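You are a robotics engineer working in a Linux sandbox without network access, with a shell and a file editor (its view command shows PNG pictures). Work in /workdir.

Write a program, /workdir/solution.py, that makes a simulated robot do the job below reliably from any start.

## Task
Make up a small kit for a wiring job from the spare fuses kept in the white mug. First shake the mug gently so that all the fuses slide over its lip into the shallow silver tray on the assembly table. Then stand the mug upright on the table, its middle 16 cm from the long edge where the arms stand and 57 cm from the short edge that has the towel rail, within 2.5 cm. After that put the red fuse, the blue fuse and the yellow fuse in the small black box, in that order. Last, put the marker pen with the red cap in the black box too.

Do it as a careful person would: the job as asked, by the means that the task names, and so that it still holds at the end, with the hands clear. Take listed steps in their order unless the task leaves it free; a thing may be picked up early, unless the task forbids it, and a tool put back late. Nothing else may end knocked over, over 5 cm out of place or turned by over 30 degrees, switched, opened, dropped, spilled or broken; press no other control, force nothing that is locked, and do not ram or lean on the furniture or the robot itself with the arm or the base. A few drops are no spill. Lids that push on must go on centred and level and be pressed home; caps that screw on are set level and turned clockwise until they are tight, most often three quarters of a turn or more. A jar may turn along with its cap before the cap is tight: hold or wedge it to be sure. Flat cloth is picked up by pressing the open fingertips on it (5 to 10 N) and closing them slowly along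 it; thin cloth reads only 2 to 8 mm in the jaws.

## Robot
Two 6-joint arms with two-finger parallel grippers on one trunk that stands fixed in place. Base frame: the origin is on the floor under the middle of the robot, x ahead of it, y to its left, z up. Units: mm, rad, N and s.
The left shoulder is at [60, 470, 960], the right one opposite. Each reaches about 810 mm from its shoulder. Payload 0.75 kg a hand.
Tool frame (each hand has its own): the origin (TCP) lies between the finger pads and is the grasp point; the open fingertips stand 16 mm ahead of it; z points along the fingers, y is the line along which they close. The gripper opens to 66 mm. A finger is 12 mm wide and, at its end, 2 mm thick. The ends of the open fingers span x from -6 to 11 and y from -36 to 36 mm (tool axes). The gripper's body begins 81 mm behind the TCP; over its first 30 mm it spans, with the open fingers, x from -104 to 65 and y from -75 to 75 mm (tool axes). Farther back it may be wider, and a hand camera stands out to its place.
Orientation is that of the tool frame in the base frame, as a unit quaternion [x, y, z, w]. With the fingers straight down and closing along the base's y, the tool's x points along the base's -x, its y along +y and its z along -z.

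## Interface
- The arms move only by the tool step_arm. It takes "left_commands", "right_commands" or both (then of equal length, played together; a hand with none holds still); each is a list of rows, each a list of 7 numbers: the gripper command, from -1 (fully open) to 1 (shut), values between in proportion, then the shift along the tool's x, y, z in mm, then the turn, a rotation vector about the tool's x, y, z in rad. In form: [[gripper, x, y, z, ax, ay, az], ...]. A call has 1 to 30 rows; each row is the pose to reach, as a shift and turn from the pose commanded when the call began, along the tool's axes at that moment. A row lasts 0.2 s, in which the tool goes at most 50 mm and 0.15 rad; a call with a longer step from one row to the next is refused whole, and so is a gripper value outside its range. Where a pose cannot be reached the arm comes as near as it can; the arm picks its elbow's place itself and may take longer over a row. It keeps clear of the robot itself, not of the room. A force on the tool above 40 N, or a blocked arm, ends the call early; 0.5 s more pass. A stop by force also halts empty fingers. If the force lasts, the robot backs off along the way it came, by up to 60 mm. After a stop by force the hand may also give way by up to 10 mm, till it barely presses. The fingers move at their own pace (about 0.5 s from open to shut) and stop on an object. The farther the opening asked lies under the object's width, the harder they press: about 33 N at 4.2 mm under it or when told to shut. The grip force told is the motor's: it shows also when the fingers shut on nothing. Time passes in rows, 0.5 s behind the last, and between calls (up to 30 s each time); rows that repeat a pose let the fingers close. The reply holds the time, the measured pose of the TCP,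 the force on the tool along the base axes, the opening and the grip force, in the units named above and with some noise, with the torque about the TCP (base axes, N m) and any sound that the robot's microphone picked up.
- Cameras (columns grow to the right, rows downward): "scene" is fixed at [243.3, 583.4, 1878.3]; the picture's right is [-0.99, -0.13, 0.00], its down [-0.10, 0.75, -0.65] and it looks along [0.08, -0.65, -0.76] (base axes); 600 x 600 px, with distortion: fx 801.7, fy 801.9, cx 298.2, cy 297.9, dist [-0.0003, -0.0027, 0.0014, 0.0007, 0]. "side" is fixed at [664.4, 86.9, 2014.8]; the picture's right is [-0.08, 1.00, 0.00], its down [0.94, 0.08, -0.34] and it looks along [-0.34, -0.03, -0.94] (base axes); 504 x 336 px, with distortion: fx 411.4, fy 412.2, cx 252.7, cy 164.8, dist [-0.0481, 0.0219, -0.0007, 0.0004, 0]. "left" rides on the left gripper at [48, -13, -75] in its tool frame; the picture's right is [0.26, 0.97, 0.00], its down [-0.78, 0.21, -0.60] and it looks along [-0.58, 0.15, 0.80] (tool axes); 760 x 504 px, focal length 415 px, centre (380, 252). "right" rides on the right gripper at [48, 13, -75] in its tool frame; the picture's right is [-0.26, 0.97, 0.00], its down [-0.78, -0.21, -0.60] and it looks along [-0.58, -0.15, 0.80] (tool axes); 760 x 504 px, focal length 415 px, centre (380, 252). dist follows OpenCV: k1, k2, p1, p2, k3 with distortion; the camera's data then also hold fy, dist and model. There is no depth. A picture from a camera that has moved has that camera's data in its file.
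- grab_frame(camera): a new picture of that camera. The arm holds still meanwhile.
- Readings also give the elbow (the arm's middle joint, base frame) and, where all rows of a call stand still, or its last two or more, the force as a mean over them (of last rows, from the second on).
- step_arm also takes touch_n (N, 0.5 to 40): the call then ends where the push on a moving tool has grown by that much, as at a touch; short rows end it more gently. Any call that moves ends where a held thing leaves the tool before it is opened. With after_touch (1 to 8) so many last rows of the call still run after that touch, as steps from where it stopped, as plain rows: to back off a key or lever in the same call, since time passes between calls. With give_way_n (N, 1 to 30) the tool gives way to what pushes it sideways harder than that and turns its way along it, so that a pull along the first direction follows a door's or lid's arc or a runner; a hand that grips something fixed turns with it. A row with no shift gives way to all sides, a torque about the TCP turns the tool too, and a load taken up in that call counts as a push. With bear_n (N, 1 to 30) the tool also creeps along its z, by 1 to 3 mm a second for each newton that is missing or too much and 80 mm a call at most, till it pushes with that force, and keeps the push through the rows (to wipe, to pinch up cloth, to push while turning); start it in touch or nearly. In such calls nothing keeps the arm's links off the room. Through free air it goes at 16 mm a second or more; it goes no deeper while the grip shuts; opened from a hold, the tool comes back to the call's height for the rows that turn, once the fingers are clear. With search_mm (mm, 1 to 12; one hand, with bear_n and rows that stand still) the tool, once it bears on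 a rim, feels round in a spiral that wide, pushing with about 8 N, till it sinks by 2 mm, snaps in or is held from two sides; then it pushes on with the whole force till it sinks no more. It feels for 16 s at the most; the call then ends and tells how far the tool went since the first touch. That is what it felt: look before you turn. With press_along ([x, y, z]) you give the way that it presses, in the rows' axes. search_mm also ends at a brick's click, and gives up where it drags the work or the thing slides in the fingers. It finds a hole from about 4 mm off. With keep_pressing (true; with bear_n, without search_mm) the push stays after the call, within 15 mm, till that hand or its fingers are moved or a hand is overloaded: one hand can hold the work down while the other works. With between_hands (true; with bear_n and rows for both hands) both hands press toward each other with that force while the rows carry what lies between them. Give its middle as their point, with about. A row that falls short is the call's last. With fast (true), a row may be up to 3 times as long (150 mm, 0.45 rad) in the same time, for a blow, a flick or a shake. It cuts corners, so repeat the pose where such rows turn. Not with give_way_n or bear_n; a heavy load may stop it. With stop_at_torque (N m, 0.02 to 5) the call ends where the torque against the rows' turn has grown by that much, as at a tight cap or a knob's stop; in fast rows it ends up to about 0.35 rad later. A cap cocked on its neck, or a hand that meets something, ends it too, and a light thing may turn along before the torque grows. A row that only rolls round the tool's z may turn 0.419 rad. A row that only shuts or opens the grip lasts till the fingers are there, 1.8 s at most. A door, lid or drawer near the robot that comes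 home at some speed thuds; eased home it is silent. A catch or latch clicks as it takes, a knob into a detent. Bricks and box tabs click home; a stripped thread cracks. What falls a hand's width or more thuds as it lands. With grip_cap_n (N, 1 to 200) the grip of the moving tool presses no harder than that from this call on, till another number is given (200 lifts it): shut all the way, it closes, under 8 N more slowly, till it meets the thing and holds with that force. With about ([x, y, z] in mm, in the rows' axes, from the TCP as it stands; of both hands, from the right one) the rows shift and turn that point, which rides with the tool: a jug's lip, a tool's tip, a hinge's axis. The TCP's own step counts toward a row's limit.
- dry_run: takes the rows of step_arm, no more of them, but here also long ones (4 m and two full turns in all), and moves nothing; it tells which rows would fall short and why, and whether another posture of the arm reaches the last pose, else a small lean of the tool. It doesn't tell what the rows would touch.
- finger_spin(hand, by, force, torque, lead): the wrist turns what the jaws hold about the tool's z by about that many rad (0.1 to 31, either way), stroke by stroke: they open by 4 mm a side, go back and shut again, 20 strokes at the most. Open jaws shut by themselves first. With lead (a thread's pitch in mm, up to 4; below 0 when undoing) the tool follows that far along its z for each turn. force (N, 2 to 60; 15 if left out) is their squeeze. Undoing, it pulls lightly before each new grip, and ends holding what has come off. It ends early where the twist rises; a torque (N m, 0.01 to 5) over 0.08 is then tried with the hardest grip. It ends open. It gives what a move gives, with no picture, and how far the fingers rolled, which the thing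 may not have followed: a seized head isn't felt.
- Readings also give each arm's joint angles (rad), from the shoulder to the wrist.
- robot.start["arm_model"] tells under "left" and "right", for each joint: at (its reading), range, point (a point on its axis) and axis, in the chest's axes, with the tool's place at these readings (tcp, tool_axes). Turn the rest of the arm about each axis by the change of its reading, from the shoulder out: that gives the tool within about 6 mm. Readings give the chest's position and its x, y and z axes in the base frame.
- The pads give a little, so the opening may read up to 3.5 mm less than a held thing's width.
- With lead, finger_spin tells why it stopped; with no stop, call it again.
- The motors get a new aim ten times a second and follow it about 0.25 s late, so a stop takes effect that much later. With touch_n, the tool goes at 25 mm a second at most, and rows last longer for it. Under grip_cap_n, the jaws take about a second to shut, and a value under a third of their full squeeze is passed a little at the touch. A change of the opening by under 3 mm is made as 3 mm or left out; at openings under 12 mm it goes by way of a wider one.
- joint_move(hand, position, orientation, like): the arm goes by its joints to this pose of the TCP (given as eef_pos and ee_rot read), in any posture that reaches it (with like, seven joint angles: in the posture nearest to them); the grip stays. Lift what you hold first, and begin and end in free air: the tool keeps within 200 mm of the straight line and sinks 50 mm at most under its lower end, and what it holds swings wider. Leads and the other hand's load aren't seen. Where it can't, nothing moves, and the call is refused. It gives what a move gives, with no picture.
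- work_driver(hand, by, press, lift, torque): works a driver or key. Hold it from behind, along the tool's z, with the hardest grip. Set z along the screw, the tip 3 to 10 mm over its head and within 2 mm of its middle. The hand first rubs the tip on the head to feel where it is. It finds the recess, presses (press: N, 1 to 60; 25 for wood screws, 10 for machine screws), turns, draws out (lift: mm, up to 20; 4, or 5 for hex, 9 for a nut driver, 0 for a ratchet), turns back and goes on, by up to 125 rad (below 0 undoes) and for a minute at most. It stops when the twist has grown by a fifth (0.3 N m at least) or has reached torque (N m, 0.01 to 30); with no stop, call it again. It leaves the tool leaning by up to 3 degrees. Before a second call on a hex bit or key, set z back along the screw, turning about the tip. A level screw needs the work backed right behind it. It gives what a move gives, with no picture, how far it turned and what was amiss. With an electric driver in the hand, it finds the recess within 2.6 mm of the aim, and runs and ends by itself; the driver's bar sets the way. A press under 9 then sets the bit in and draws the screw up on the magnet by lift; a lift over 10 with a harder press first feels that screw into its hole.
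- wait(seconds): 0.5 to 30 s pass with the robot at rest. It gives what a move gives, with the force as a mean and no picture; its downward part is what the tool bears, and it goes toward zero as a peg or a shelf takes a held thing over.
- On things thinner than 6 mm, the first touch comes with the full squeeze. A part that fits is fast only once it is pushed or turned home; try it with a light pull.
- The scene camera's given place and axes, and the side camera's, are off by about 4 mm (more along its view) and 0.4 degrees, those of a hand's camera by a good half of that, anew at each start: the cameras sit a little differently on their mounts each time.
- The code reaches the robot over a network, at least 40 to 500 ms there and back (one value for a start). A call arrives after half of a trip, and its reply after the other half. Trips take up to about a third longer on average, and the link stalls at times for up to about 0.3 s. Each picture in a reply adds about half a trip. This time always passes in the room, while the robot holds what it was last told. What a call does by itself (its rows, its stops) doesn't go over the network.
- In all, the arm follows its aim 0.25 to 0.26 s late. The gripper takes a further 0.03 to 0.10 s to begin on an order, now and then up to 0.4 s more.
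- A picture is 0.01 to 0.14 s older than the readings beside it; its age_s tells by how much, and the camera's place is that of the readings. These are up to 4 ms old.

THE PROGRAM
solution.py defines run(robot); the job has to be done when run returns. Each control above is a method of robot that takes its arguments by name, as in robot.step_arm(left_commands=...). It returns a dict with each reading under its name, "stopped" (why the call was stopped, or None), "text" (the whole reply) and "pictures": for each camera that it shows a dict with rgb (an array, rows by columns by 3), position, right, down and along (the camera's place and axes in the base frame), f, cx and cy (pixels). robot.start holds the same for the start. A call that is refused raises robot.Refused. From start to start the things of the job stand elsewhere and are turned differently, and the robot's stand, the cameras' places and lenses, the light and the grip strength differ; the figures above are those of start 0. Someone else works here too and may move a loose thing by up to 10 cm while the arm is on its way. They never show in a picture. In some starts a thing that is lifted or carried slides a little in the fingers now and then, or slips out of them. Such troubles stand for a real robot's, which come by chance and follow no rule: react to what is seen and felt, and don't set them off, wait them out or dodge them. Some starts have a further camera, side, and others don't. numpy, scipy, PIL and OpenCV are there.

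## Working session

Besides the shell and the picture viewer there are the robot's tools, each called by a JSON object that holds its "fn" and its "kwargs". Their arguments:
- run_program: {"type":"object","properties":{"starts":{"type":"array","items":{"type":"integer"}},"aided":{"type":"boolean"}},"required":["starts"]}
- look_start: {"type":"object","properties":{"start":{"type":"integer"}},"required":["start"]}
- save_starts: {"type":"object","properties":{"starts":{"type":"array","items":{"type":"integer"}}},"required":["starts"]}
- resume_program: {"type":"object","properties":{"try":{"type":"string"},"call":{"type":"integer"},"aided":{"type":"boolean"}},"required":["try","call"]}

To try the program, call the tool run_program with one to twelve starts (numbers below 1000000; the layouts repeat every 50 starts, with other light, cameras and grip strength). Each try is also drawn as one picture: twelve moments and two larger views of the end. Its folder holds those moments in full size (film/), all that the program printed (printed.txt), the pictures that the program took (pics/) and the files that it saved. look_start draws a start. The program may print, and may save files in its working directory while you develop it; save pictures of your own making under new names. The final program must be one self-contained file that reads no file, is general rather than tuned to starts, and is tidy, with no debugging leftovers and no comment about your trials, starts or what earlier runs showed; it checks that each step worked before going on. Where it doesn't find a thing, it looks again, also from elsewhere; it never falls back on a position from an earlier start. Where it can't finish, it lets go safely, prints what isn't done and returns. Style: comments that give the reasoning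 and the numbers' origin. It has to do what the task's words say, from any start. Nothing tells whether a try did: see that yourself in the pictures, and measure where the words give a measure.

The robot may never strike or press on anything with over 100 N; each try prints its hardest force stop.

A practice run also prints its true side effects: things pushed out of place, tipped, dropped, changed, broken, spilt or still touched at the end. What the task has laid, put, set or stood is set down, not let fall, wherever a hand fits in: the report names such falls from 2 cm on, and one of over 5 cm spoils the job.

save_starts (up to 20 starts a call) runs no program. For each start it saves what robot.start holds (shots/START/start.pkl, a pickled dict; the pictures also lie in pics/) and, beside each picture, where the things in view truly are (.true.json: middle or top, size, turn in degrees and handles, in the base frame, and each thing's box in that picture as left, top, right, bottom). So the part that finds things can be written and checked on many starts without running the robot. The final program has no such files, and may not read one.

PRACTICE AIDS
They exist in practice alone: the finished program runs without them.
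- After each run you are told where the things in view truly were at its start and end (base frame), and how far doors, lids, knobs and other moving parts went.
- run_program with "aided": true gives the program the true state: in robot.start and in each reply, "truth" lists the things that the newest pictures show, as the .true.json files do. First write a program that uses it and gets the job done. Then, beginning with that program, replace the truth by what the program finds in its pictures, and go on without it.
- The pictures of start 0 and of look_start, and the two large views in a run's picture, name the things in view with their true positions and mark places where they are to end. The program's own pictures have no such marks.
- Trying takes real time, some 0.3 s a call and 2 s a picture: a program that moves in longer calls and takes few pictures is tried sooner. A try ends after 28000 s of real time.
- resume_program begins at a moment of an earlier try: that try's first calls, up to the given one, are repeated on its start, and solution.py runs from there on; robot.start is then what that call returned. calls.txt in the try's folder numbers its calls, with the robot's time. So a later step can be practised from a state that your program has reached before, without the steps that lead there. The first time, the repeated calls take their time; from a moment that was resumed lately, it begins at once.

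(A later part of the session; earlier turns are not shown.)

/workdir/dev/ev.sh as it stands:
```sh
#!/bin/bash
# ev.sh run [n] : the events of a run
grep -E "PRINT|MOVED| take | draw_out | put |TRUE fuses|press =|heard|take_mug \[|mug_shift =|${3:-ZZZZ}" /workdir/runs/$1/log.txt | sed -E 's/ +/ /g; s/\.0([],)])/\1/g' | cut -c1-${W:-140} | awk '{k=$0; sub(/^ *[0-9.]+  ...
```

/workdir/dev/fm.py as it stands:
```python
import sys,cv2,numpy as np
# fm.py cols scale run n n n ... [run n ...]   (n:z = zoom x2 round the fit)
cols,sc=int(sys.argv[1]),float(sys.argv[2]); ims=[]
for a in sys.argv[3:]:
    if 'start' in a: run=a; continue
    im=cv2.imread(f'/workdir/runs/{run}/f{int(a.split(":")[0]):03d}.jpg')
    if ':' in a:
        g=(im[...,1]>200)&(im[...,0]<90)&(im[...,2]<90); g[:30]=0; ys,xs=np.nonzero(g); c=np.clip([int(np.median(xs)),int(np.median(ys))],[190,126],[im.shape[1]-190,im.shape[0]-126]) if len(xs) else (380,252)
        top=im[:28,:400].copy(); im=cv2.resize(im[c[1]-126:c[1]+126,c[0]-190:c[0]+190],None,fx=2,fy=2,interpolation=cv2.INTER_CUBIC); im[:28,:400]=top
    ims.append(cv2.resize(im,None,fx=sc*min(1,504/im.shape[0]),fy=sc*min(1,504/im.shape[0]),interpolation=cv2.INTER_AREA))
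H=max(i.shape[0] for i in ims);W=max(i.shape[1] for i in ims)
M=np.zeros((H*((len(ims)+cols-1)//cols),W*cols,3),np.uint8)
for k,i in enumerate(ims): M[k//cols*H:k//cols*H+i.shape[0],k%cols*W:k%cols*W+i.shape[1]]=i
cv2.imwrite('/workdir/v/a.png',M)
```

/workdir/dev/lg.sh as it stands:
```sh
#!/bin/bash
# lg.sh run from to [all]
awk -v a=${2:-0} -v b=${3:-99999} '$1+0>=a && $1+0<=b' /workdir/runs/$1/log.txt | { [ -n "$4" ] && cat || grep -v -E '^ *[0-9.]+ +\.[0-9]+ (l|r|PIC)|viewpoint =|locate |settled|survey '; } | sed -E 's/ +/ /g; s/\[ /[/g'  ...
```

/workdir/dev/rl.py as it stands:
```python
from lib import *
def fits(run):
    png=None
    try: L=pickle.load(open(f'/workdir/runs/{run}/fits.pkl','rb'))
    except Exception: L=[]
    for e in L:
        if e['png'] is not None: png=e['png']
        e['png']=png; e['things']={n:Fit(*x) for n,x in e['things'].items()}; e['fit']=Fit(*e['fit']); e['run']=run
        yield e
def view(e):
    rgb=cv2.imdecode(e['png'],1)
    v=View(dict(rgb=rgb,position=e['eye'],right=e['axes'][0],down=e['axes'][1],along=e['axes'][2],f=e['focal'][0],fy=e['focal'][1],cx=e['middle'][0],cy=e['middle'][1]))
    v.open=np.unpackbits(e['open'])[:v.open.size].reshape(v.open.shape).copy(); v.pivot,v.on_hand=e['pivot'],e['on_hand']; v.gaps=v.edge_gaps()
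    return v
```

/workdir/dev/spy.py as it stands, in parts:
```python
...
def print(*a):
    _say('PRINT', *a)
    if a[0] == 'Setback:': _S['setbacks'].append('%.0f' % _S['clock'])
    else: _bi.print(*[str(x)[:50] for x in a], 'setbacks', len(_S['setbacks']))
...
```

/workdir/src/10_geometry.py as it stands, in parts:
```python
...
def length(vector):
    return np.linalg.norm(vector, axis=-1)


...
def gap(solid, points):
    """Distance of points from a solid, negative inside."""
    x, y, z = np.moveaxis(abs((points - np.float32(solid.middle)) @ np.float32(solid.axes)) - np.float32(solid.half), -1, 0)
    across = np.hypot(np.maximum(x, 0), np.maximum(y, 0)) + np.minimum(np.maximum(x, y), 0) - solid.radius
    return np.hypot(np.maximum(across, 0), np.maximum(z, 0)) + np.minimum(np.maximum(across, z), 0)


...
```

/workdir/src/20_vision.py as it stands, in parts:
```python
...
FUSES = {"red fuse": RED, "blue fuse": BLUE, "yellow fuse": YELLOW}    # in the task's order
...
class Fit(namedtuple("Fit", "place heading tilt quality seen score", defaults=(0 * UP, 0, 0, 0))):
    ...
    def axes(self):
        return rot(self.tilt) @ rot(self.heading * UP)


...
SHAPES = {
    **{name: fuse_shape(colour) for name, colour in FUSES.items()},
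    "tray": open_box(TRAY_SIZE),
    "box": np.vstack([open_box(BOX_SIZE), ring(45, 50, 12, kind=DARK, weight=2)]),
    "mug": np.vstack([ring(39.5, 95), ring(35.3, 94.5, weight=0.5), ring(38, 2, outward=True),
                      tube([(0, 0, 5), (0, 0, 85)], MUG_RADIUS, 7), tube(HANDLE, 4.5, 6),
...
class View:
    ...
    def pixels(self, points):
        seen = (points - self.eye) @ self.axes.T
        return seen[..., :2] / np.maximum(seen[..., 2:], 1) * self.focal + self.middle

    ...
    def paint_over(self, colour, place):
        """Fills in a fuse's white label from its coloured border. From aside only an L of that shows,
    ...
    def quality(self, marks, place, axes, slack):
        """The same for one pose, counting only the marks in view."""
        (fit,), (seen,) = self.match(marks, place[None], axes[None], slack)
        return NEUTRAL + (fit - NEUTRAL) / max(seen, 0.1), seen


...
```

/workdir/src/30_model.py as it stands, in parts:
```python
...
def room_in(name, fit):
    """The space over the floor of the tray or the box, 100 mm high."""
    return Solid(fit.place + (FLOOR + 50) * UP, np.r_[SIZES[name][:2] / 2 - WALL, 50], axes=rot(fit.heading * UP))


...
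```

{"fn": "run_program", "kwargs": {"starts": [84,40,24,22,77,67,29,30,31,32,33,35], "aided": true}}

```text
start 84: the program ran to its end; ended at 608 s after 281 calls; force stops 0; side effects: none; picture: runs/027_start84/film.png
truly, at the start (base frame, mm): mug middle [562.0, 180.0, 967.0], turned -180.0 degrees; parts tray middle [567.0, 22.0, 935.0], turned -76.0 degrees; assembly table top [832.0, -173.0, 920.0], turned -90.0 degrees; fuse middle [582.0, 168.0, 931.0], turned -90.0 degrees; parts tray middle [581.0, -200.0, 947.0], turned -83.0 degrees; fuse middle [582.0, 195.0, 943.0], turned -98.0 degrees; marker pen middle [450.0, -45.0, 929.0], turned 75.0 degrees
truly, at the end (base frame, mm): mug middle [572.0, 174.0, 967.0], turned -147.0 degrees; parts tray middle [552.0, -6.0, 935.0], turned -76.0 degrees; assembly table top [832.0, -173.0, 920.0], turned -90.0 degrees; fuse middle [617.0, -193.0, 928.0], turned -172.0 degrees; parts tray middle [585.0, -198.0, 947.0], turned -83.0 degrees; fuse middle [585.0, -210.0, 928.0], turned 98.0 degrees; fuse middle [598.0, -160.0, 928.0], turned 140.0 degrees; marker pen middle [586.0, -188.0, 942.0], turned 49.0 degrees
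truly, parts that move: cap tester pump handle turns from 0 (shut) to 35 (open) degrees: -0 at the start, -0 to -0 on the way, -0 at the end; cap tester bleed button slides from 0 (shut) to 6 (open) mm: -0 at the start, -0 to -0 on the way, -0 at the end; ring filer crank turns from 0 (shut) to 360 (open) degrees: 0 at the start, 0 to 0 on the way, 0 at the end
All done. setbacks 0
RESULT mug axis [7.9 4.3] cpu 147 setbacks 0

start 40: the program ran to its end; ended at 542 s after 277 calls; force stops 0; side effects: none; picture: runs/027_start40/film.png
truly, at the start (base frame, mm): mug middle [412.0, 230.0, 967.0], turned -180.0 degrees; parts tray middle [474.0, 60.0, 935.0], turned 87.0 degrees; assembly table top [682.0, -123.0, 920.0], turned -90.0 degrees; fuse middle [432.0, 218.0, 931.0], turned -90.0 degrees; parts tray middle [414.0, -179.0, 947.0], turned -111.0 degrees; fuse middle [432.0, 245.0, 943.0], turned -98.0 degrees; marker pen middle [306.0, 77.0, 929.0], turned -123.0 degrees; sponge middle [585.0, -300.0, 936.0]; spanner middle [575.0, 120.0, 923.0], turned -86.0 degrees
truly, at the end (base frame, mm): mug middle [420.0, 220.0, 967.0], turned -170.0 degrees; parts tray middle [471.0, 52.0, 935.0], turned 87.0 degrees; assembly table top [682.0, -123.0, 920.0], turned -90.0 degrees; fuse middle [404.0, -171.0, 928.0], turned -124.0 degrees; parts tray middle [414.0, -175.0, 947.0], turned -111.0 degrees; fuse middle [433.0, -145.0, 928.0], turned 127.0 degrees; fuse middle [431.0, -191.0, 928.0], turned -124.0 degrees; marker pen middle [411.0, -174.0, 941.0], turned -157.0 degrees; sponge middle [585.0, -300.0, 936.0]
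truly, parts that move: cap tester pump handle turns from 0 (shut) to 35 (open) degrees: -0 at the start, -0 to -0 on the way, -0 at the end; cap tester bleed button slides from 0 (shut) to 6 (open) mm: -0 at the start, -0 to -0 on the way, -0 at the end; ring filer crank turns from 0 (shut) to 360 (open) degrees: 0 at the start, 0 to 0 on the way, 0 at the end
All done. setbacks 0
RESULT mug axis [ 8.7 -6.7] cpu 126 setbacks 0

start 24: the program ran to its end; ended at 538 s after 240 calls; force stops 0; side effects: none; picture: runs/027_start24/film.png
truly, at the start (base frame, mm): mug middle [362.0, 180.0, 967.0], turned -180.0 degrees; parts tray middle [413.0, -85.0, 935.0], turned -86.0 degrees; assembly table top [632.0, -173.0, 920.0], turned -90.0 degrees; fuse middle [382.0, 168.0, 931.0], turned -90.0 degrees; parts tray middle [332.0, -273.0, 947.0], turned 127.0 degrees; fuse middle [382.0, 195.0, 943.0], turned -98.0 degrees; marker pen middle [266.0, 52.0, 929.0], turned -76.0 degrees; sponge middle [535.0, -350.0, 936.0]; spanner middle [525.0, 70.0, 923.0], turned -86.0 degrees; fuel injector middle [525.0, -120.0, 995.0], turned -90.0 degrees; piston middle [620.0, -230.0, 972.0], turned -70.0 degrees; fitted oil filter middle [650.0, 40.0, 1028.0], turned -90.0 degrees
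truly, at the end (base frame, mm): mug middle [368.0, 171.0, 967.0], turned -174.0 degrees; parts tray middle [410.0, -78.0, 935.0], turned -85.0 degrees; assembly table top [632.0, -173.0, 920.0], turned -90.0 degrees; fuse middle [336.0, -274.0, 928.0], turned -136.0 degrees; parts tray middle [334.0, -278.0, 947.0], turned 126.0 degrees; fuse middle [356.0, -302.0, 928.0], turned 122.0 degrees; fuse middle [322.0, -240.0, 928.0], turned -74.0 degrees; marker pen middle [331.0, -273.0, 939.0], turned -96.0 degrees; radiator cap middle [520.0, 485.0, 935.0], turned -10.0 degrees; sponge middle [535.0, -350.0, 936.0]; radiator cap middle [670.0, 485.0, 935.0], turned 10.0 degrees; piston middle [620.0, -230.0, 972.0], turned -70.0 degrees; fuel injector middle [525.0, -120.0, 995.0], turned -90.0 degrees
truly, parts that move: cap tester pump handle turns from 0 (shut) to 35 (open) degrees: -0 at the start, -0 to -0 on the way, -0 at the end; cap tester bleed button slides from 0 (shut) to 6 (open) mm: -0 at the start, -0 to -0 on the way, -0 at the end; ring filer crank turns from 0 (shut) to 360 (open) degrees: 0 at the start, 0 to 0 on the way, 0 at the end
All done. setbacks 0
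RESULT mug axis [ 6.9 -7. ] cpu 116 setbacks 0

start 22: the program ran to its end; ended at 629 s after 270 calls; force stops 0; side effects: none; picture: runs/027_start22/film.png
truly, at the start (base frame, mm): mug middle [412.0, 130.0, 967.0], turned -180.0 degrees; parts tray middle [449.0, -18.0, 935.0], turned 67.0 degrees; assembly table top [682.0, -223.0, 920.0], turned -90.0 degrees; fuse middle [432.0, 118.0, 931.0], turned -90.0 degrees; parts tray middle [337.0, -212.0, 947.0], turned 90.0 degrees; fuse middle [432.0, 143.0, 936.0], turned -90.0 degrees; fuse middle [432.0, 145.0, 943.0], turned -98.0 degrees; marker pen middle [292.0, -20.0, 929.0], turned 74.0 degrees; sponge middle [585.0, -400.0, 936.0]; spanner middle [575.0, 20.0, 923.0], turned -86.0 degrees; fuel injector middle [575.0, -170.0, 995.0], turned -90.0 degrees; radiator cap middle [570.0, 435.0, 935.0], turned -10.0 degrees
truly, at the end (base frame, mm): mug middle [416.0, 129.0, 967.0], turned -166.0 degrees; parts tray middle [451.0, -19.0, 935.0], turned 67.0 degrees; assembly table top [682.0, -223.0, 920.0], turned -90.0 degrees; fuse middle [351.0, -212.0, 928.0], turned -91.0 degrees; parts tray middle [339.0, -209.0, 947.0], turned 90.0 degrees; fuse middle [337.0, -170.0, 928.0], turned -91.0 degrees; fuse middle [315.0, -213.0, 928.0], turned -2.0 degrees; marker pen middle [338.0, -212.0, 941.0], turned 50.0 degrees; radiator cap middle [570.0, 435.0, 935.0], turned -10.0 degrees; sponge middle [585.0, -400.0, 936.0]; cap tester pump handle middle [656.0, 520.0, 1063.0], turned to -0.0 degrees (shut 0.0, open 35.0); cap tester bleed button middle [634.0, 564.0, 941.0], slid to -0.0 (shut 0.0, open 6.0); fuel injector middle [575.0, -170.0, 995.0], turned -90.0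 degrees
truly, parts that move: cap tester pump handle turns from 0 (shut) to 35 (open) degrees: -0 at the start, -0 to -0 on the way, -0 at the end; cap tester bleed button slides from 0 (shut) to 6 (open) mm: -0 at the start, -0 to -0 on the way, -0 at the end; ring filer crank turns from 0 (shut) to 360 (open) degrees: 0 at the start, 0 to 0 on the way, 0 at the end
All done. setbacks 0
RESULT mug axis [4.4 3.6] cpu 154 setbacks 0

start 77: the program ran to its end; ended at 823 s after 377 calls; force stops 0; side effects: none; picture: runs/027_start77/film.png
truly, at the start (base frame, mm): mug middle [412.0, 230.0, 967.0], turned -180.0 degrees; parts tray middle [467.0, 59.0, 935.0], turned 79.0 degrees; assembly table top [682.0, -123.0, 920.0], turned -90.0 degrees; fuse middle [432.0, 218.0, 931.0], turned -90.0 degrees; parts tray middle [380.0, -161.0, 947.0], turned -147.0 degrees; fuse middle [432.0, 243.0, 936.0], turned -90.0 degrees; fuse middle [432.0, 245.0, 943.0], turned -98.0 degrees; marker pen middle [306.0, 60.0, 929.0], turned 51.0 degrees; sponge middle [585.0, -300.0, 936.0]; spanner middle [575.0, 120.0, 923.0], turned -86.0 degrees
truly, at the end (base frame, mm): mug middle [422.0, 224.0, 967.0], turned -159.0 degrees; parts tray middle [460.0, 59.0, 935.0], turned 79.0 degrees; assembly table top [682.0, -123.0, 920.0], turned -90.0 degrees; fuse middle [399.0, -160.0, 928.0], turned -65.0 degrees; parts tray middle [390.0, -165.0, 947.0], turned -147.0 degrees; fuse middle [360.0, -173.0, 928.0], turned 114.0 degrees; fuse middle [424.0, -177.0, 933.0], turned 54.0 degrees; marker pen middle [388.0, -166.0, 941.0], turned 77.0 degrees; radiator cap middle [570.0, 535.0, 935.0], turned -10.0 degrees; cap tester pump handle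 middle [656.0, 620.0, 1063.0], turned to -0.0 degrees (shut 0.0, open 35.0); sponge middle [585.0, -300.0, 936.0]; cap tester bleed button middle [634.0, 664.0, 941.0], slid to -0.0 (shut 0.0, open 6.0)
truly, parts that move: cap tester pump handle turns from 0 (shut) to 35 (open) degrees: -0 at the start, -0 to -0 on the way, -0 at the end; cap tester bleed button slides from 0 (shut) to 6 (open) mm: -0 at the start, -0 to -0 on the way, -0 at the end; ring filer crank turns from 0 (shut) to 360 (open) degrees: 0 at the start, 0 to 0 on the way, 0 at the end
All done. setbacks 3
RESULT mug axis [9.7 0.8] cpu 238 setbacks 3

start 67: the program ran to its end; ended at 696 s after 293 calls; force stops 0; side effects: none; picture: runs/027_start67/film.png
truly, at the start (base frame, mm): mug middle [512.0, 130.0, 967.0], turned -180.0 degrees; parts tray middle [558.0, -14.0, 935.0], turned 175.0 degrees; assembly table top [783.0, -223.0, 920.0], turned -90.0 degrees; fuse middle [532.0, 118.0, 931.0], turned -90.0 degrees; parts tray middle [451.0, -207.0, 947.0], turned -31.0 degrees; fuse middle [532.0, 143.0, 936.0], turned -90.0 degrees; fuse middle [532.0, 145.0, 943.0], turned -98.0 degrees; marker pen middle [410.0, -23.0, 929.0], turned -71.0 degrees; radiator cap middle [670.0, 435.0, 935.0], turned -10.0 degrees; sponge middle [685.0, -400.0, 936.0]
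truly, at the end (base frame, mm): mug middle [521.0, 117.0, 967.0], turned -158.0 degrees; parts tray middle [559.0, -15.0, 935.0], turned 175.0 degrees; assembly table top [783.0, -223.0, 920.0], turned -90.0 degrees; fuse middle [450.0, -212.0, 928.0], turned -39.0 degrees; parts tray middle [454.0, -208.0, 947.0], turned -31.0 degrees; fuse middle [480.0, -226.0, 928.0], turned 142.0 degrees; fuse middle [473.0, -182.0, 928.0], turned -38.0 degrees; marker pen middle [449.0, -207.0, 940.0], turned -76.0 degrees; radiator cap middle [670.0, 435.0, 935.0], turned -10.0 degrees; sponge middle [685.0, -400.0, 936.0]
truly, parts that move: cap tester pump handle turns from 0 (shut) to 35 (open) degrees: -0 at the start, -0 to -0 on the way, -0 at the end; cap tester bleed button slides from 0 (shut) to 6 (open) mm: -0 at the start, -0 to -0 on the way, -0 at the end; ring filer crank turns from 0 (shut) to 360 (open) degrees: 0 at the start, 0 to 0 on the way, 0 at the end
All done. setbacks 1
RESULT mug axis [ 7.6 -5.9] cpu 163 setbacks 1

start 29: the program ran to its end; ended at 721 s after 327 calls; force stops 0; side effects: none; picture: runs/027_start29/film.png
truly, at the start (base frame, mm): mug middle [412.0, 80.0, 967.0], turned 180.0 degrees; parts tray middle [425.0, -65.0, 935.0], turned 71.0 degrees; assembly table top [682.0, -273.0, 920.0], turned -90.0 degrees; fuse middle [432.0, 68.0, 931.0], turned -90.0 degrees; parts tray middle [393.0, -351.0, 947.0], turned -59.0 degrees; fuse middle [432.0, 95.0, 943.0], turned -98.0 degrees; marker pen middle [320.0, -100.0, 929.0], turned -90.0 degrees; cap tester pump handle middle [656.0, 470.0, 1063.0], turned to -0.0 degrees (shut 0.0, open 35.0); radiator cap middle [570.0, 385.0, 935.0],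 turned -10.0 degrees; fuel injector middle [575.0, -220.0, 995.0], turned -90.0 degrees; cap tester bleed button middle [634.0, 514.0, 941.0], slid to -0.0 (shut 0.0, open 6.0); spanner middle [575.0, -30.0, 923.0], turned -86.0 degrees
truly, at the end (base frame, mm): mug middle [421.0, 89.0, 967.0], turned 159.0 degrees; parts tray middle [428.0, -64.0, 935.0], turned 71.0 degrees; assembly table top [682.0, -273.0, 920.0], turned -90.0 degrees; fuse middle [409.0, -346.0, 928.0], turned -67.0 degrees; parts tray middle [395.0, -351.0, 947.0], turned -59.0 degrees; fuse middle [369.0, -362.0, 928.0], turned 112.0 degrees; fuse middle [411.0, -387.0, 928.0], turned 128.0 degrees; marker pen middle [395.0, -352.0, 941.0], turned 162.0 degrees; radiator cap middle [570.0, 385.0, 935.0], turned -10.0 degrees; sponge middle [585.0, -450.0, 936.0]; cap tester pump handle middle [656.0, 470.0, 1063.0], turned to -0.0 degrees (shut 0.0, open 35.0); cap tester bleed button middle [634.0, 514.0, 941.0], slid to -0.0 (shut 0.0, open 6.0); fuel injector middle [575.0, -220.0, 995.0], turned -90.0 degrees; piston middle [670.0, -330.0, 972.0], turned -70.0 degrees
truly, parts that move: cap tester pump handle turns from 0 (shut) to 35 (open) degrees: -0 at the start, -0 to -0 on the way, -0 at the end; cap tester bleed button slides from 0 (shut) to 6 (open) mm: -0 at the start, -0 to -0 on the way, -0 at the end; ring filer crank turns from 0 (shut) to 360 (open) degrees: 0 at the start, 0 to 0 on the way, 0 at the end
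All done. setbacks 1
RESULT mug axis [8.7 2.2] cpu 154 setbacks 1

start 30: the program ran to its end; ended at 773 s after 365 calls; force stops 0; side effects: none; picture: runs/027_start30/film.png
truly, at the start (base frame, mm): mug middle [462.0, 130.0, 967.0], turned -180.0 degrees; parts tray middle [496.0, -25.0, 935.0], turned 174.0 degrees; assembly table top [732.0, -223.0, 920.0], turned -90.0 degrees; fuse middle [482.0, 118.0, 931.0], turned -90.0 degrees; parts tray middle [433.0, -213.0, 947.0], turned -87.0 degrees; fuse middle [482.0, 143.0, 936.0], turned -90.0 degrees; fuse middle [482.0, 145.0, 943.0], turned -98.0 degrees; marker pen middle [360.0, -7.0, 929.0], turned -97.0 degrees; sponge middle [635.0, -400.0, 936.0]
truly, at the end (base frame, mm): mug middle [468.0, 126.0, 967.0], turned -167.0 degrees; parts tray middle [493.0, -24.0, 935.0], turned -179.0 degrees; assembly table top [732.0, -223.0, 920.0], turned -90.0 degrees; fuse middle [433.0, -208.0, 928.0], turned -83.0 degrees; parts tray middle [437.0, -212.0, 947.0], turned -87.0 degrees; fuse middle [451.0, -242.0, 928.0], turned -173.0 degrees; fuse middle [472.0, -202.0, 928.0], turned -83.0 degrees; marker pen middle [442.0, -212.0, 941.0], turned -128.0 degrees; radiator cap middle [620.0, 435.0, 935.0], turned -10.0 degrees; sponge middle [635.0, -400.0, 936.0]; cap tester pump handle middle [706.0, 520.0, 1063.0], turned to -0.0 degrees (shut 0.0, open 35.0)
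truly, parts that move: cap tester pump handle turns from 0 (shut) to 35 (open) degrees: -0 at the start, -0 to -0 on the way, -0 at the end; cap tester bleed button slides from 0 (shut) to 6 (open) mm: -0 at the start, -0 to -0 on the way, -0 at the end; ring filer crank turns from 0 (shut) to 360 (open) degrees: 0 at the start, 0 to 0 on the way, 0 at the end
All done. setbacks 2
RESULT mug axis [6.5 0.3] cpu 203 setbacks 2

start 31: the program ran to its end; ended at 511 s after 237 calls; force stops 0; side effects: none; picture: runs/027_start31/film.png
truly, at the start (base frame, mm): mug middle [462.0, 80.0, 967.0], turned -180.0 degrees; parts tray middle [495.0, -46.0, 935.0], turned -3.0 degrees; assembly table top [732.0, -272.0, 920.0], turned -90.0 degrees; fuse middle [482.0, 68.0, 931.0], turned -90.0 degrees; parts tray middle [443.0, -386.0, 947.0], turned -3.0 degrees; fuse middle [482.0, 95.0, 943.0], turned -98.0 degrees; marker pen middle [359.0, -191.0, 929.0], turned -66.0 degrees; radiator cap middle [620.0, 385.0, 935.0], turned -10.0 degrees; sponge middle [635.0, -450.0, 936.0]; cap tester pump handle middle [706.0, 470.0, 1063.0], turned to -0.0 degrees (shut 0.0, open 35.0); cap tester bleed button middle [684.0, 514.0, 941.0], slid to -0.0 (shut 0.0, open 6.0); fuel injector middle [625.0, -220.0, 995.0], turned -90.0 degrees
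truly, at the end (base frame, mm): mug middle [472.0, 68.0, 967.0], turned -161.0 degrees; parts tray middle [493.0, -45.0, 935.0], turned -3.0 degrees; assembly table top [732.0, -272.0, 920.0], turned -90.0 degrees; fuse middle [441.0, -383.0, 928.0], turned -10.0 degrees; parts tray middle [439.0, -386.0, 947.0], turned -4.0 degrees; fuse middle [483.0, -389.0, 928.0], turned -6.0 degrees; fuse middle [427.0, -356.0, 933.0], turned 115.0 degrees; marker pen middle [438.0, -386.0, 941.0], turned -139.0 degrees; sponge middle [635.0, -450.0, 936.0]; radiator cap middle [620.0, 385.0, 935.0], turned -10.0 degrees; cap tester pump handle middle [706.0, 470.0, 1063.0], turned to -0.0 degrees (shut 0.0, open 35.0); fuel injector middle [625.0, -220.0, 995.0], turned -90.0 degrees
truly, parts that move: cap tester pump handle turns from 0 (shut) to 35 (open) degrees: -0 at the start, -0 to -0 on the way, -0 at the end; cap tester bleed button slides from 0 (shut) to 6 (open) mm: -0 at the start, -0 to -0 on the way, -0 at the end; ring filer crank turns from 0 (shut) to 360 (open) degrees: 0 at the start, 0 to 0 on the way, 0 at the end
All done. setbacks 0
RESULT mug axis [10.  -6.8] cpu 118 setbacks 0

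start 32: the program ran to its end; ended at 703 s after 348 calls; force stops 0; side effects: none; picture: runs/027_start32/film.png
truly, at the start (base frame, mm): mug middle [412.0, 130.0, 967.0], turned -180.0 degrees; parts tray middle [418.0, -109.0, 935.0], turned 3.0 degrees; assembly table top [682.0, -223.0, 920.0], turned -90.0 degrees; fuse middle [432.0, 118.0, 931.0], turned -90.0 degrees; parts tray middle [406.0, -266.0, 947.0], turned -25.0 degrees; fuse middle [432.0, 143.0, 936.0], turned -90.0 degrees; fuse middle [432.0, 145.0, 943.0], turned -98.0 degrees; marker pen middle [308.0, 64.0, 929.0], turned -72.0 degrees; sponge middle [585.0, -400.0, 936.0]; spanner middle [575.0, 20.0, 923.0], turned -86.0 degrees; fuel injector middle [575.0, -170.0, 995.0], turned -90.0 degrees
truly, at the end (base frame, mm): mug middle [417.0, 128.0, 967.0], turned -174.0 degrees; parts tray middle [420.0, -107.0, 935.0], turned 3.0 degrees; assembly table top [682.0, -223.0, 920.0], turned -90.0 degrees; fuse middle [378.0, -280.0, 928.0], turned -118.0 degrees; parts tray middle [409.0, -266.0, 947.0], turned -26.0 degrees; fuse middle [437.0, -281.0, 928.0], turned -107.0 degrees; fuse middle [378.0, -237.0, 928.0], turned -130.0 degrees; marker pen middle [415.0, -270.0, 940.0], turned -75.0 degrees; sponge middle [585.0, -400.0, 936.0]; fuel injector middle [575.0, -170.0, 995.0], turned -90.0 degrees
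truly, parts that move: cap tester pump handle turns from 0 (shut) to 35 (open) degrees: -0 at the start, -0 to -0 on the way, -0 at the end; cap tester bleed button slides from 0 (shut) to 6 (open) mm: -0 at the start, -0 to -0 on the way, -0 at the end; ring filer crank turns from 0 (shut) to 360 (open) degrees: 0 at the start, 0 to 0 on the way, 0 at the end
All done. setbacks 1
RESULT mug axis [ 5.9 -0. ] cpu 202 setbacks 1

start 33: the program ran to its end; ended at 629 s after 292 calls; force stops 0; side effects: none; picture: runs/027_start33/film.png
truly, at the start (base frame, mm): mug middle [412.0, 130.0, 967.0], turned -180.0 degrees; parts tray middle [442.0, -69.0, 935.0], turned 174.0 degrees; assembly table top [682.0, -223.0, 920.0], turned -90.0 degrees; fuse middle [432.0, 118.0, 931.0], turned -90.0 degrees; parts tray middle [362.0, -343.0, 947.0], turned 111.0 degrees; fuse middle [432.0, 143.0, 936.0], turned -90.0 degrees; fuse middle [432.0, 145.0, 943.0], turned -98.0 degrees; marker pen middle [303.0, -155.0, 929.0], turned 72.0 degrees; radiator cap middle [570.0, 435.0, 935.0], turned -10.0 degrees; sponge middle [585.0, -400.0, 936.0]; cap tester pump handle middle [656.0, 520.0, 1063.0], turned to -0.0 degrees (shut 0.0, open 35.0); cap tester bleed button middle [634.0, 564.0, 941.0], slid to -0.0 (shut 0.0, open 6.0); fuel injector middle [575.0, -170.0, 995.0], turned -90.0 degrees
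truly, at the end (base frame, mm): mug middle [418.0, 125.0, 967.0], turned -174.0 degrees; parts tray middle [443.0, -68.0, 935.0], turned 174.0 degrees; assembly table top [682.0, -223.0, 920.0], turned -90.0 degrees; fuse middle [371.0, -346.0, 928.0], turned -146.0 degrees; parts tray middle [361.0, -343.0, 947.0], turned 112.0 degrees; fuse middle [358.0, -310.0, 928.0], turned 22.0 degrees; fuse middle [332.0, -339.0, 928.0], turned -158.0 degrees; marker pen middle [362.0, -342.0, 941.0], turned -27.0 degrees; radiator cap middle [570.0, 435.0, 935.0], turned -10.0 degrees; sponge middle [585.0, -400.0, 936.0]; cap tester pump handle middle [656.0, 520.0, 1063.0], turned to -0.0 degrees (shut 0.0, open 35.0); cap tester bleed button middle [634.0, 564.0, 941.0], slid to -0.0 (shut 0.0, open 6.0); fuel injector middle [575.0, -170.0, 995.0], turned -90.0 degrees
truly, parts that move: cap tester pump handle turns from 0 (shut) to 35 (open) degrees: -0 at the start, -0 to -0 on the way, -0 at the end; cap tester bleed button slides from 0 (shut) to 6 (open) mm: -0 at the start, -0 to -0 on the way, -0 at the end; ring filer crank turns from 0 (shut) to 360 (open) degrees: 0 at the start, 0 to 0 on the way, 0 at the end
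All done. setbacks 0
RESULT mug axis [ 6.9 -3. ] cpu 181 setbacks 0

start 35: the program ran to its end; ended at 566 s after 239 calls; force stops 0; side effects: marker pen was let fall 2 cm into its place; picture: runs/027_start35/film.png
truly, at the start (base frame, mm): mug middle [412.0, 230.0, 967.0], turned -180.0 degrees; parts tray middle [438.0, -18.0, 935.0], turned -6.0 degrees; assembly table top [682.0, -123.0, 920.0], turned -90.0 degrees; fuse middle [432.0, 218.0, 931.0], turned -90.0 degrees; parts tray middle [412.0, -239.0, 947.0], turned 165.0 degrees; fuse middle [432.0, 245.0, 943.0], turned -98.0 degrees; marker pen middle [302.0, -1.0, 929.0], turned 107.0 degrees; sponge middle [585.0, -300.0, 936.0]; spanner middle [575.0, 120.0, 923.0], turned -86.0 degrees
truly, at the end (base frame, mm): mug middle [420.0, 219.0, 967.0], turned -167.0 degrees; parts tray middle [438.0, -18.0, 935.0], turned -6.0 degrees; assembly table top [682.0, -123.0, 920.0], turned -90.0 degrees; fuse middle [415.0, -215.0, 928.0], turned -123.0 degrees; parts tray middle [413.0, -239.0, 947.0], turned 164.0 degrees; fuse middle [416.0, -267.0, 928.0], turned 166.0 degrees; fuse middle [441.0, -227.0, 940.0], turned -122.0 degrees; marker pen middle [415.0, -235.0, 941.0], turned -55.0 degrees; radiator cap middle [570.0, 535.0, 935.0], turned -10.0 degrees; sponge middle [585.0, -300.0, 936.0]
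truly, parts that move: cap tester bleed button slides from 0 (shut) to 6 (open) mm: -0 at the start, -0 to -0 on the way, -0 at the end; ring filer crank turns from 0 (shut) to 360 (open) degrees: 0 at the start, 0 to 0 on the way, 0 at the end
All done. setbacks 0
RESULT mug axis [ 8.5 -6.7] cpu 119 setbacks 0
```

```bash
cd /workdir; for s in 77 67 29 30 32; do echo == $s; dev/ev.sh 027_start$s 200 'slide_tray|wall =' | grep -v -E "press =|put right|mug_shift|RESULT|All done" | grep -B3 -A1 -E "Setback|slide_tray =" | cut -c1-130; done; echo == 35; W=150 dev/lg.sh 027_start35 440 600 | grep -E "drop|press|TRUE|pen \[" | cut -c1-150
```

```text
== 77
 118.6 TRUE fuses [([472, 66, 932], -22, 165), ([436, 57, 928], 91, 0), ([496, 48, 928], 58, 0)]
 140.8 slide_tray [-60.8 -79.4 0. ]
 153.9 wall = Plan(1.0 at [408.7 26.2 935.1] h 82 p 60 open 22) 
 185.1 slide_tray = True 
 189.4 MOVED tray [467, 59, 935] 79.0 -> [416, 19, 935] 79.0 0
 189.4 TRUE fuses [([421, 27, 932], -27, 164), ([384, 17, 928], 91, 0), ([445, 8, 928], 58, 0)]
 192.5 take right red fuse Plan(6.5 at [414.1 16.8 941.4] h 38 p 60 open 45)
 236.6 PRINT Setback: the fingers didn't close on the red fuse alone
 247.9 TRUE fuses [([424, 26, 933], -22, 163), ([384, 16, 928], 90, 0), ([445, 7, 928], 60, 0)]
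 250.8 take right yellow fuse Plan(0.6 at [430.1 -4.4 936.8] h -207 p 63 open 32)
 280.6 take right red fuse Plan(3.8 at [423.1 25.2 937.9] h 57 p 62 open 45)
 360.4 TRUE fuses [([392, -159, 928], -65, 180), ([384, 16, 928], 90, 0), ([446, 7, 928], 61, 0)]
 397.6 PRINT Setback: can't find the blue fuse
 416.6 take right blue fuse Plan(1.9 at [281.8 139.1 947.1] h -263 p 55 open 48)
 430.5 take right blue fuse Plan(4.1 at [276.2 108.9 937. ] h 14 p 40 open 48)
 441.2 PRINT Setback: the blue fuse isn't where it was
 457.3 draw_out right blue fuse Plan(1.6 at [384.6 7.3 940.9] h 72 p 65 open 0) [29.9 2.7 0. ]
--
 681.0 TRUE fuses [([399, -160, 928], -65, 180), ([360, -173, 928], 114, 0), ([424, -177, 933], 54, 19)]
 690.2 slide_tray [46.8 39.7 -5. ]
 693.1 wall = Plan(0.9 at [365.3 -0. 942.4] h 82 p 60 open 22) 
 724.1 slide_tray = True 
 729.7 MOVED tray [418, 19, 935] 80.0 -> [460, 59, 935] 79.0 0
== 67
 231.6 TRUE fuses [([447, -212, 928], -39, 0), ([597, -5, 928], -107, 0), ([589, -23, 935], -36, 20)]
 243.1 slide_tray [-76. -64.9 0. ]
 252.7 wall = Plan(1.1 at [478.6 -37.2 946.4] h 81 p 60 open 22) 
 252.7 slide_tray = False 
 252.7 take right blue fuse Plan(7.7 at [598.9 -15.3 946.5] h 48 p 43 open 48)
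 267.6 PRINT Setback: the blue fuse isn't where it was
 287.0 slide_tray [-77.3 -63.4 0. ]
 296.8 wall = Plan(1.5 at [481.2 -44.4 947.1] h 82 p 60 open 22) 
 296.8 slide_tray = False 
 296.8 take right yellow fuse Plan(4.7 at [592.3 -34.6 943.2] h 52 p 50 open 45)
 367.4 TRUE fuses [([447, -212, 928], -39, 0), ([602, -6, 928], -107, 0), ([547, -6, 928], -12, 0)]
 375.4 slide_tray [-77. -63.7 0. ]
 385.8 wall = Plan(1.2 at [480.2 -27.7 945.9] h 81 p 60 open 22) 
 385.8 slide_tray = False 
 385.8 take right blue fuse Plan(16.3 at [591.8 -26.9 938.4] h -130 p 50 open 48)
== 29
 22.0 take_mug [2.2 2.3 0. ]
 114.2 PRINT Setback: the right arm was stopped: out of reach
 154.8 TRUE fuses [([445, -75, 928], -35, 180), ([402, -37, 936], -108, 180), ([401, -34, 928], -104, 180)]
== 30
 204.2 take right red fuse Plan(3.7 at [531.6 -51.9 941.9] h 77 p 60 open 48)
 285.9 TRUE fuses [([429, -209, 928], -83, 0), ([458, 9, 928], 158, 180), ([528, -74, 938], 102, 90)]
 294.1 take right blue fuse Plan(6.3 at [464.2 13.4 942. ] h 79 p 60 open 37)
 325.3 PRINT Setback: the fingers didn't close on the blue fuse alone
 336.6 TRUE fuses [([429, -209, 928], -83, 0), ([462, 8, 928], 157, 180), ([528, -74, 938], 82, 90)]
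 341.5 take right blue fuse Plan(3.2 at [465.7 13.2 942.2] h 66 p 60 open 37)
 416.8 TRUE fuses [([430, -208, 928], -83, 0), ([447, -242, 928], -173, 180), ([528, -74, 938], 104, 90)]
 427.3 take right yellow fuse Plan(23.7 at [523.7 -77.2 956. ] h -1 p 50 open 32)
 458.5 PRINT Setback: the fingers didn't close on the yellow fuse alone
 472.2 MOVED tray [496, -24, 935] 174.0 -> [492, -25, 935] -179.0 0
== 32
 117.8 TRUE fuses [([421, -126, 940], -125, 90), ([427, -89, 928], -42, 0), ([402, -83, 934], -96, 16)]
 136.9 take right red fuse Plan(0.6 at [ 419.5 -120.7 946.7] h 46 p 61 open 32)
 155.0 take right red fuse Plan(1.2 at [ 430.6 -118.5 946.5] h 67 p 48 open 40)
 195.8 PRINT Setback: a finger landed beside the red fuse on something else
 206.5 TRUE fuses [([424, -128, 940], -131, 90), ([431, -89, 928], -41, 0), ([406, -83, 934], -92, 16)]
== 35
 448.4 TRUE fuses [([405.0, -231.0, 938.0], 164.0, 90), ([416.0, -266.0, 928.0], 166.0, 180), ([441.0, -226.0, 940.0], -121.0, 90)]
 463.3 TRUE fuses [([405.0, -231.0, 938.0], 164.0, 90), ([416.0, -266.0, 928.0], 166.0, 180), ([441.0, -226.0, 940.0], -121.0, 90)]
 472.8 #69 search pen [282.3 5. 930.1] h 111 tilt [0.9 -7.9] q 0.93 seen 0.99 ERR [-19.7 6. 1.1] yaw 4.4 ttilt 0 0.5s
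 482.8 #70 refine pen [292.6 6.6 932.6] h 111 tilt [1.6 -7.9] q 0.92 seen 0.55 ERR [-9.4 7.6 3.6] yaw 3.5 ttilt 0 0.3s
 486.1 #71 refine pen [294.2 6.8 933. ] h 111 tilt [1.7 -7.9] q 0.94 seen 0.71 ERR [-7.8 7.8 4. ] yaw 3.7 ttilt 0 0.3s
 496.4 press = 2.3 | off [2.9 0.9 4.7]
 504.0 drop = Plan(28.3 at [403.8 -230.6 965.3] h -232 p 85 open 23) 
 511.9 #72 refine pen [405.4 -232.4 1047.2] h -53 tilt [10.4 -1.1] q 0.93 seen 0.61 ERR [-1.6 7.6 0.2] yaw 4.0 ttilt 19 0.4s
 511.9 LOAD pen [405.4 -232.4 1047.2] tilt 7.6 true(last pic) {'centre': [407.0, -240.0, 1047.0], 'tilt': 19, 'yaw': -57.0}
 515.8 #74 refine pen [408.6 -231.8 1013.7] h -51 tilt [11.5 14.3] q 0.92 seen 0.68 ERR [-1.4 11.2 -6.3] yaw 6.1 ttilt 20 0.3s
 515.8 LOAD pen [408.6 -231.8 1013.7] tilt 17.9 true(last pic) {'centre': [410.0, -243.0, 1020.0], 'tilt': 20, 'yaw': -57.0}
 535.0 press = 2.7 | off [1.2 -0.8 3.9]
 548.3 TRUE fuses [([415.0, -215.0, 928.0], -123.0, 0), ([416.0, -267.0, 928.0], 166.0, 180), ([441.0, -227.0, 940.0], -122.0, 90)]
 556.1 #80 search pen [413.1 -220.5 942.8] h 310 tilt [1.2 -0.1] q 0.94 seen 0.88 ERR [-1.9 14.5 1.8] yaw 4.9 ttilt 18 0.5s
```

```bash
cd /workdir; W=150 dev/lg.sh 027_start77 361 458 | grep -E "#|None" | grep -v -E "(red|yellow) fuse" | cut -c1-150
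```

```text
 364.8 #52 search box [385.7 -165.9 916.4] h 36 tilt [-3.3 -0.7] q 0.92 seen 0.77 ERR [2.7 -2.9 -3.1] yaw 2.5 ttilt 0 0.4s
 364.8 find_fuse blue fuse None
 369.4 #54 search tray [422.3 18. 915.6] h 83 tilt [-3.7 0.4] q 0.87 seen 0.76 ERR [6.3 -1. -4.4] yaw 3.5 ttilt 0 0.5s
 369.4 #55 find_fuse blue fuse [384. 13.2 924.1] h 273 tilt [-0.4 -1.8] q 0.61 seen 0.65 ERR [6. -2.5 -3.7] yaw 3.4 ttilt 0 1.6s
 375.1 #57 find_fuse blue fuse [282.1 61.6 925.7] h 273 tilt [1.1 -2.1] q 0.40 seen 0.22 ERR [-95.9 45.9 -2.1] yaw 2.8 ttilt 0 1.9s
 380.1 #58 find_fuse blue fuse [521.9 -289.2 946.4] h 95 tilt [-14.4 -60.6] q 0.68 seen 0.84 ERR [126.9 -131.5 13.3] yaw -19.6 ttilt 180 1.5s
 383.8 #59 find_fuse blue fuse [275.5 2.4 923.8] h 268 tilt [1. -1.4] q 0.48 seen 0.01 ERR [-102.5 -13.8 -4. ] yaw -1.5 ttilt 0 1.7s
 387.8 #60 find_fuse blue fuse [269. 83.1 944.6] h 247 tilt [-5. 78.9] q 0.40 seen 0.69 ERR [-113.8 64.5 11.3] yaw -22.8 ttilt 0 1.8s
 397.6 find_fuse blue fuse None
 406.0 #61 search box [385.9 -168. 911. ] h 36 tilt [-1.9 -0.5] q 0.93 seen 0.76 ERR [2.9 -5. -8.5] yaw 2.5 ttilt 0 0.4s
 406.0 find_fuse blue fuse None
 410.4 #63 search tray [420. 17.9 910.9] h 82 tilt [-3.3 -1.3] q 0.90 seen 0.76 ERR [4. -1.1 -9.1] yaw 3.5 ttilt 0 0.4s
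 410.4 #64 find_fuse blue fuse [380.4 12.4 922.5] h 273 tilt [-1. -1.2] q 0.64 seen 0.66 ERR [2.4 -3.3 -5.4] yaw 3.0 ttilt 0 2.1s
 416.6 #66 find_fuse blue fuse [279.7 142.1 935.4] h 271 tilt [-33.8 -20.8] q 0.80 seen 0.14 ERR [-98.7 126.8 9.4] yaw 0.6 ttilt 0 1.8s
 426.6 #67 refine blue fuse [279.9 109.3 934.4] h 270 tilt [-34.1 -20.2] q 0.52 seen 0.02 ERR [-98.5 94. 8.3] yaw 0.4 ttilt 0 0.5s
 426.6 #68 find_fuse blue fuse [282.4 116.6 924.2] h 187 tilt [-1.2 0.1] q 0.71 seen 0.05 ERR [-100.8 94.6 -3.7] yaw 7.2 ttilt 0 1.6s
 441.2 #69 refine blue fuse [275.4 124.2 927.7] h 193 tilt [-0.3 23.4] q 0.40 seen 0.69 ERR [-107.4 102.4 -0.8] yaw 13.1 ttilt 0 0.4s
 441.2 find_fuse blue fuse None
 451.6 #70 search box [385.5 -171. 914.3] h 35 tilt [-1. -0.5] q 0.91 seen 0.71 ERR [2.5 -8. -5.2] yaw 2.4 ttilt 0 0.6s
 451.6 find_fuse blue fuse None
 457.3 #72 search tray [416.9 17.8 911.8] h 83 tilt [-3.8 -1.3] q 0.91 seen 0.76 ERR [0.9 -1.2 -8.2] yaw 3.5 ttilt 0 0.5s
 457.3 #73 find_fuse blue fuse [379.4 14.5 919.8] h 273 tilt [-0. -1.9] q 0.77 seen 0.84 ERR [1.4 -1.3 -8. ] yaw 2.6 ttilt 0 1.9s
```

```bash
cd /workdir; python dev/fm.py 3 0.6 027_start77 55:z 64:z 73:z 66 68 58:z
```

```text
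(no output)
```

View /workdir/v/a.png

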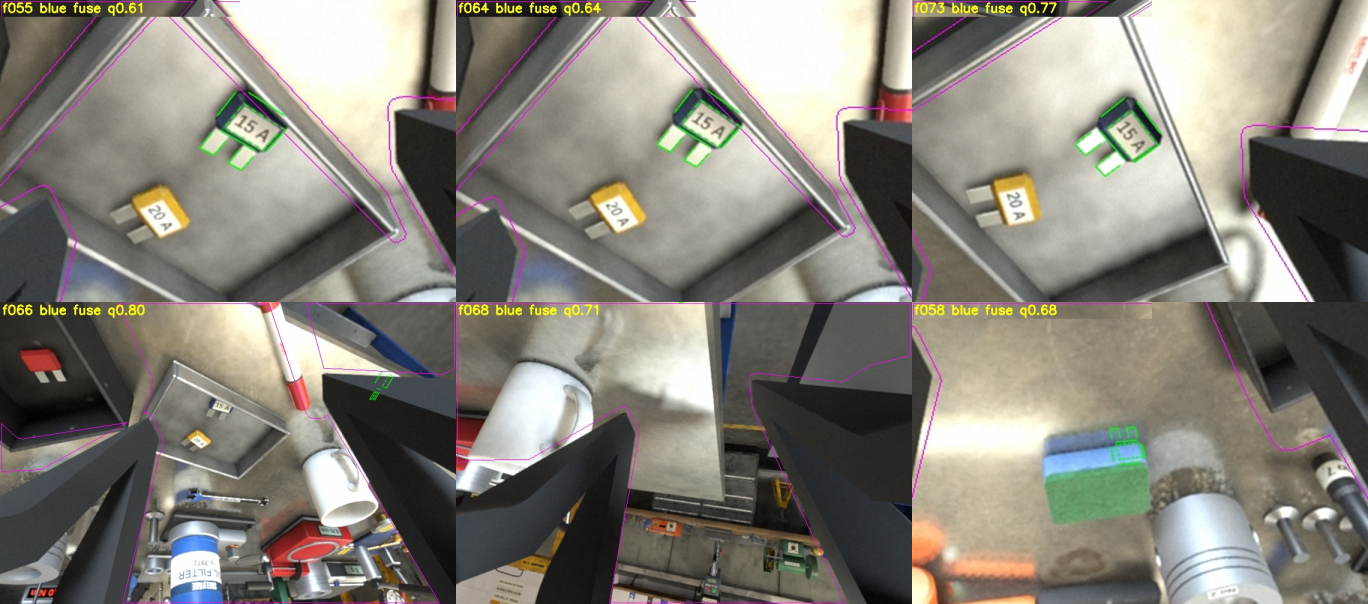

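```bash
cd /workdir/dev; cat > t_col.py <<'E'
from rl import *
import glob
rows=[]
for d in sorted(glob.glob('/workdir/runs/019*')+glob.glob('/workdir/runs/02[67]*')):
    run=d.split('/')[-1]; seen=set()
    for e in fits(run):
        f=e['fit']; n=e['name']
        if e['f']=='find_fuse' and e['T']['fuses']:
            o=min(e['T']['fuses'],key=lambda o:length(o['centre']-f.place))
            if length(o['centre']-f.place)>28 or f.seen<0.4: continue
            box=gap(room_in('box',e['things']['box']),f.place)<5
            if (n,box) in seen and not run=='027_start77': continue
            seen.add((n,box))
            v=view(e); m=SHAPES[n]; m=m[m[:,10]==FUSES[n]]
            P=f.place+m[:,:3]@f.axes.T; t=m[:,3:6]@f.axes.T; s=np.cross(t,P-v.eye); s/=length(s)[:,None]; s*=np.sign(((P-f.place)*s).sum(1))[:,None]
            uv=v.pixels(P+2.2*s).astype(int); uv=uv[(uv>0).all(1)&(uv<[760,504]).all(1)]; uv=uv[v.open[uv[:,1],uv[:,0]]>0]
            L=v.logs[uv[:,1],uv[:,0]]; c=v.colours[FUSES[n]][uv[:,1],uv[:,0]]
            v.paint_over(FUSES[n],f.place); cq=v.quality(SHAPES[n][SHAPES[n][:,10]>0],f.place,f.axes,1)[0]
            rows.append((n,cq,run,e['n'],box,f.quality,np.median(np.exp(L)-12,axis=0),np.median(L[:,2]-L[:,0]),np.median(v.logs[...,2]-v.logs[...,0])))
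for n in FUSES:
    R=sorted([r for r in rows if r[0]==n],key=lambda r:r[1]); print(n,len(R))
    for r in R[:7]: print('   cq %.2f %s #%d box %d q %.2f rgb %s b-r %.2f img %.2f'%r[1:])
E
export OMP_NUM_THREADS=1 OPENBLAS_NUM_THREADS=1; python t_col.py
```

```text
red fuse 82
   cq 0.73 027_start30 #20 box 0 q 0.80 rgb [124.9  90.3  52.3] b-r -0.69 img -0.04
   cq 0.88 019_start1 #20 box 0 q 0.92 rgb [167.8  61.2  60.5] b-r -0.75 img -0.04
   cq 0.88 019_start11 #37 box 1 q 0.83 rgb [87.5 53.5 52.4] b-r -0.78 img -0.00
   cq 0.88 026_start16 #20 box 0 q 0.92 rgb [151.1  67.2  63.7] b-r -0.66 img -0.04
   cq 0.92 027_start32 #20 box 0 q 0.90 rgb [187.9  73.8  72.5] b-r -0.95 img -0.12
   cq 1.00 019_start14 #20 box 0 q 0.92 rgb [114.   55.4  49.2] b-r -0.75 img -0.13
   cq 1.00 027_start33 #20 box 0 q 0.92 rgb [125.1  44.7  40.6] b-r -0.96 img -0.11
blue fuse 82
   cq 0.21 027_start77 #55 box 0 q 0.61 rgb [155.7 154.2 148.3] b-r 0.01 img -0.06
   cq 0.24 027_start77 #64 box 0 q 0.64 rgb [130.4 131.9 132.7] b-r 0.04 img -0.05
   cq 0.27 027_start77 #36 box 0 q 0.67 rgb [125.1 125.  124.4] b-r -0.00 img -0.06
   cq 0.28 027_start77 #43 box 0 q 0.68 rgb [138.4 137.7 137.7] b-r 0.01 img -0.07
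   cq 0.34 026_start84 #35 box 0 q 0.74 rgb [55.  58.  78.6] b-r 0.24 img -0.16
   cq 0.36 026_start40 #21 box 0 q 0.76 rgb [ 81.   92.  120.9] b-r 0.34 img -0.15
   cq 0.37 027_start77 #73 box 0 q 0.77 rgb [60.  68.1 87.7] b-r 0.31 img -0.06
yellow fuse 79
   cq 0.58 026_start25 #22 box 0 q 0.71 rgb [102.3  50.3  29.3] b-r -0.79 img -0.13
   cq 0.65 027_start22 #22 box 0 q 0.77 rgb [202.3 140.6  46.4] b-r -1.29 img -0.17
   cq 0.76 019_start11 #22 box 0 q 0.80 rgb [130.4 116.5  49.6] b-r -0.89 img 0.00
   cq 0.82 027_start84 #22 box 0 q 0.77 rgb [180.3 127.7  44.3] b-r -1.21 img -0.16
   cq 0.87 026_start84 #421 box 1 q 0.88 rgb [141.   94.3  23. ] b-r -1.49 img -0.17
   cq 0.92 019_start0 #22 box 0 q 0.92 rgb [185.3 139.3  47.3] b-r -1.08 img -0.02
   cq 0.94 027_start29 #62 box 0 q 0.85 rgb [144.1 107.8  56.8] b-r -1.01 img -0.07
```

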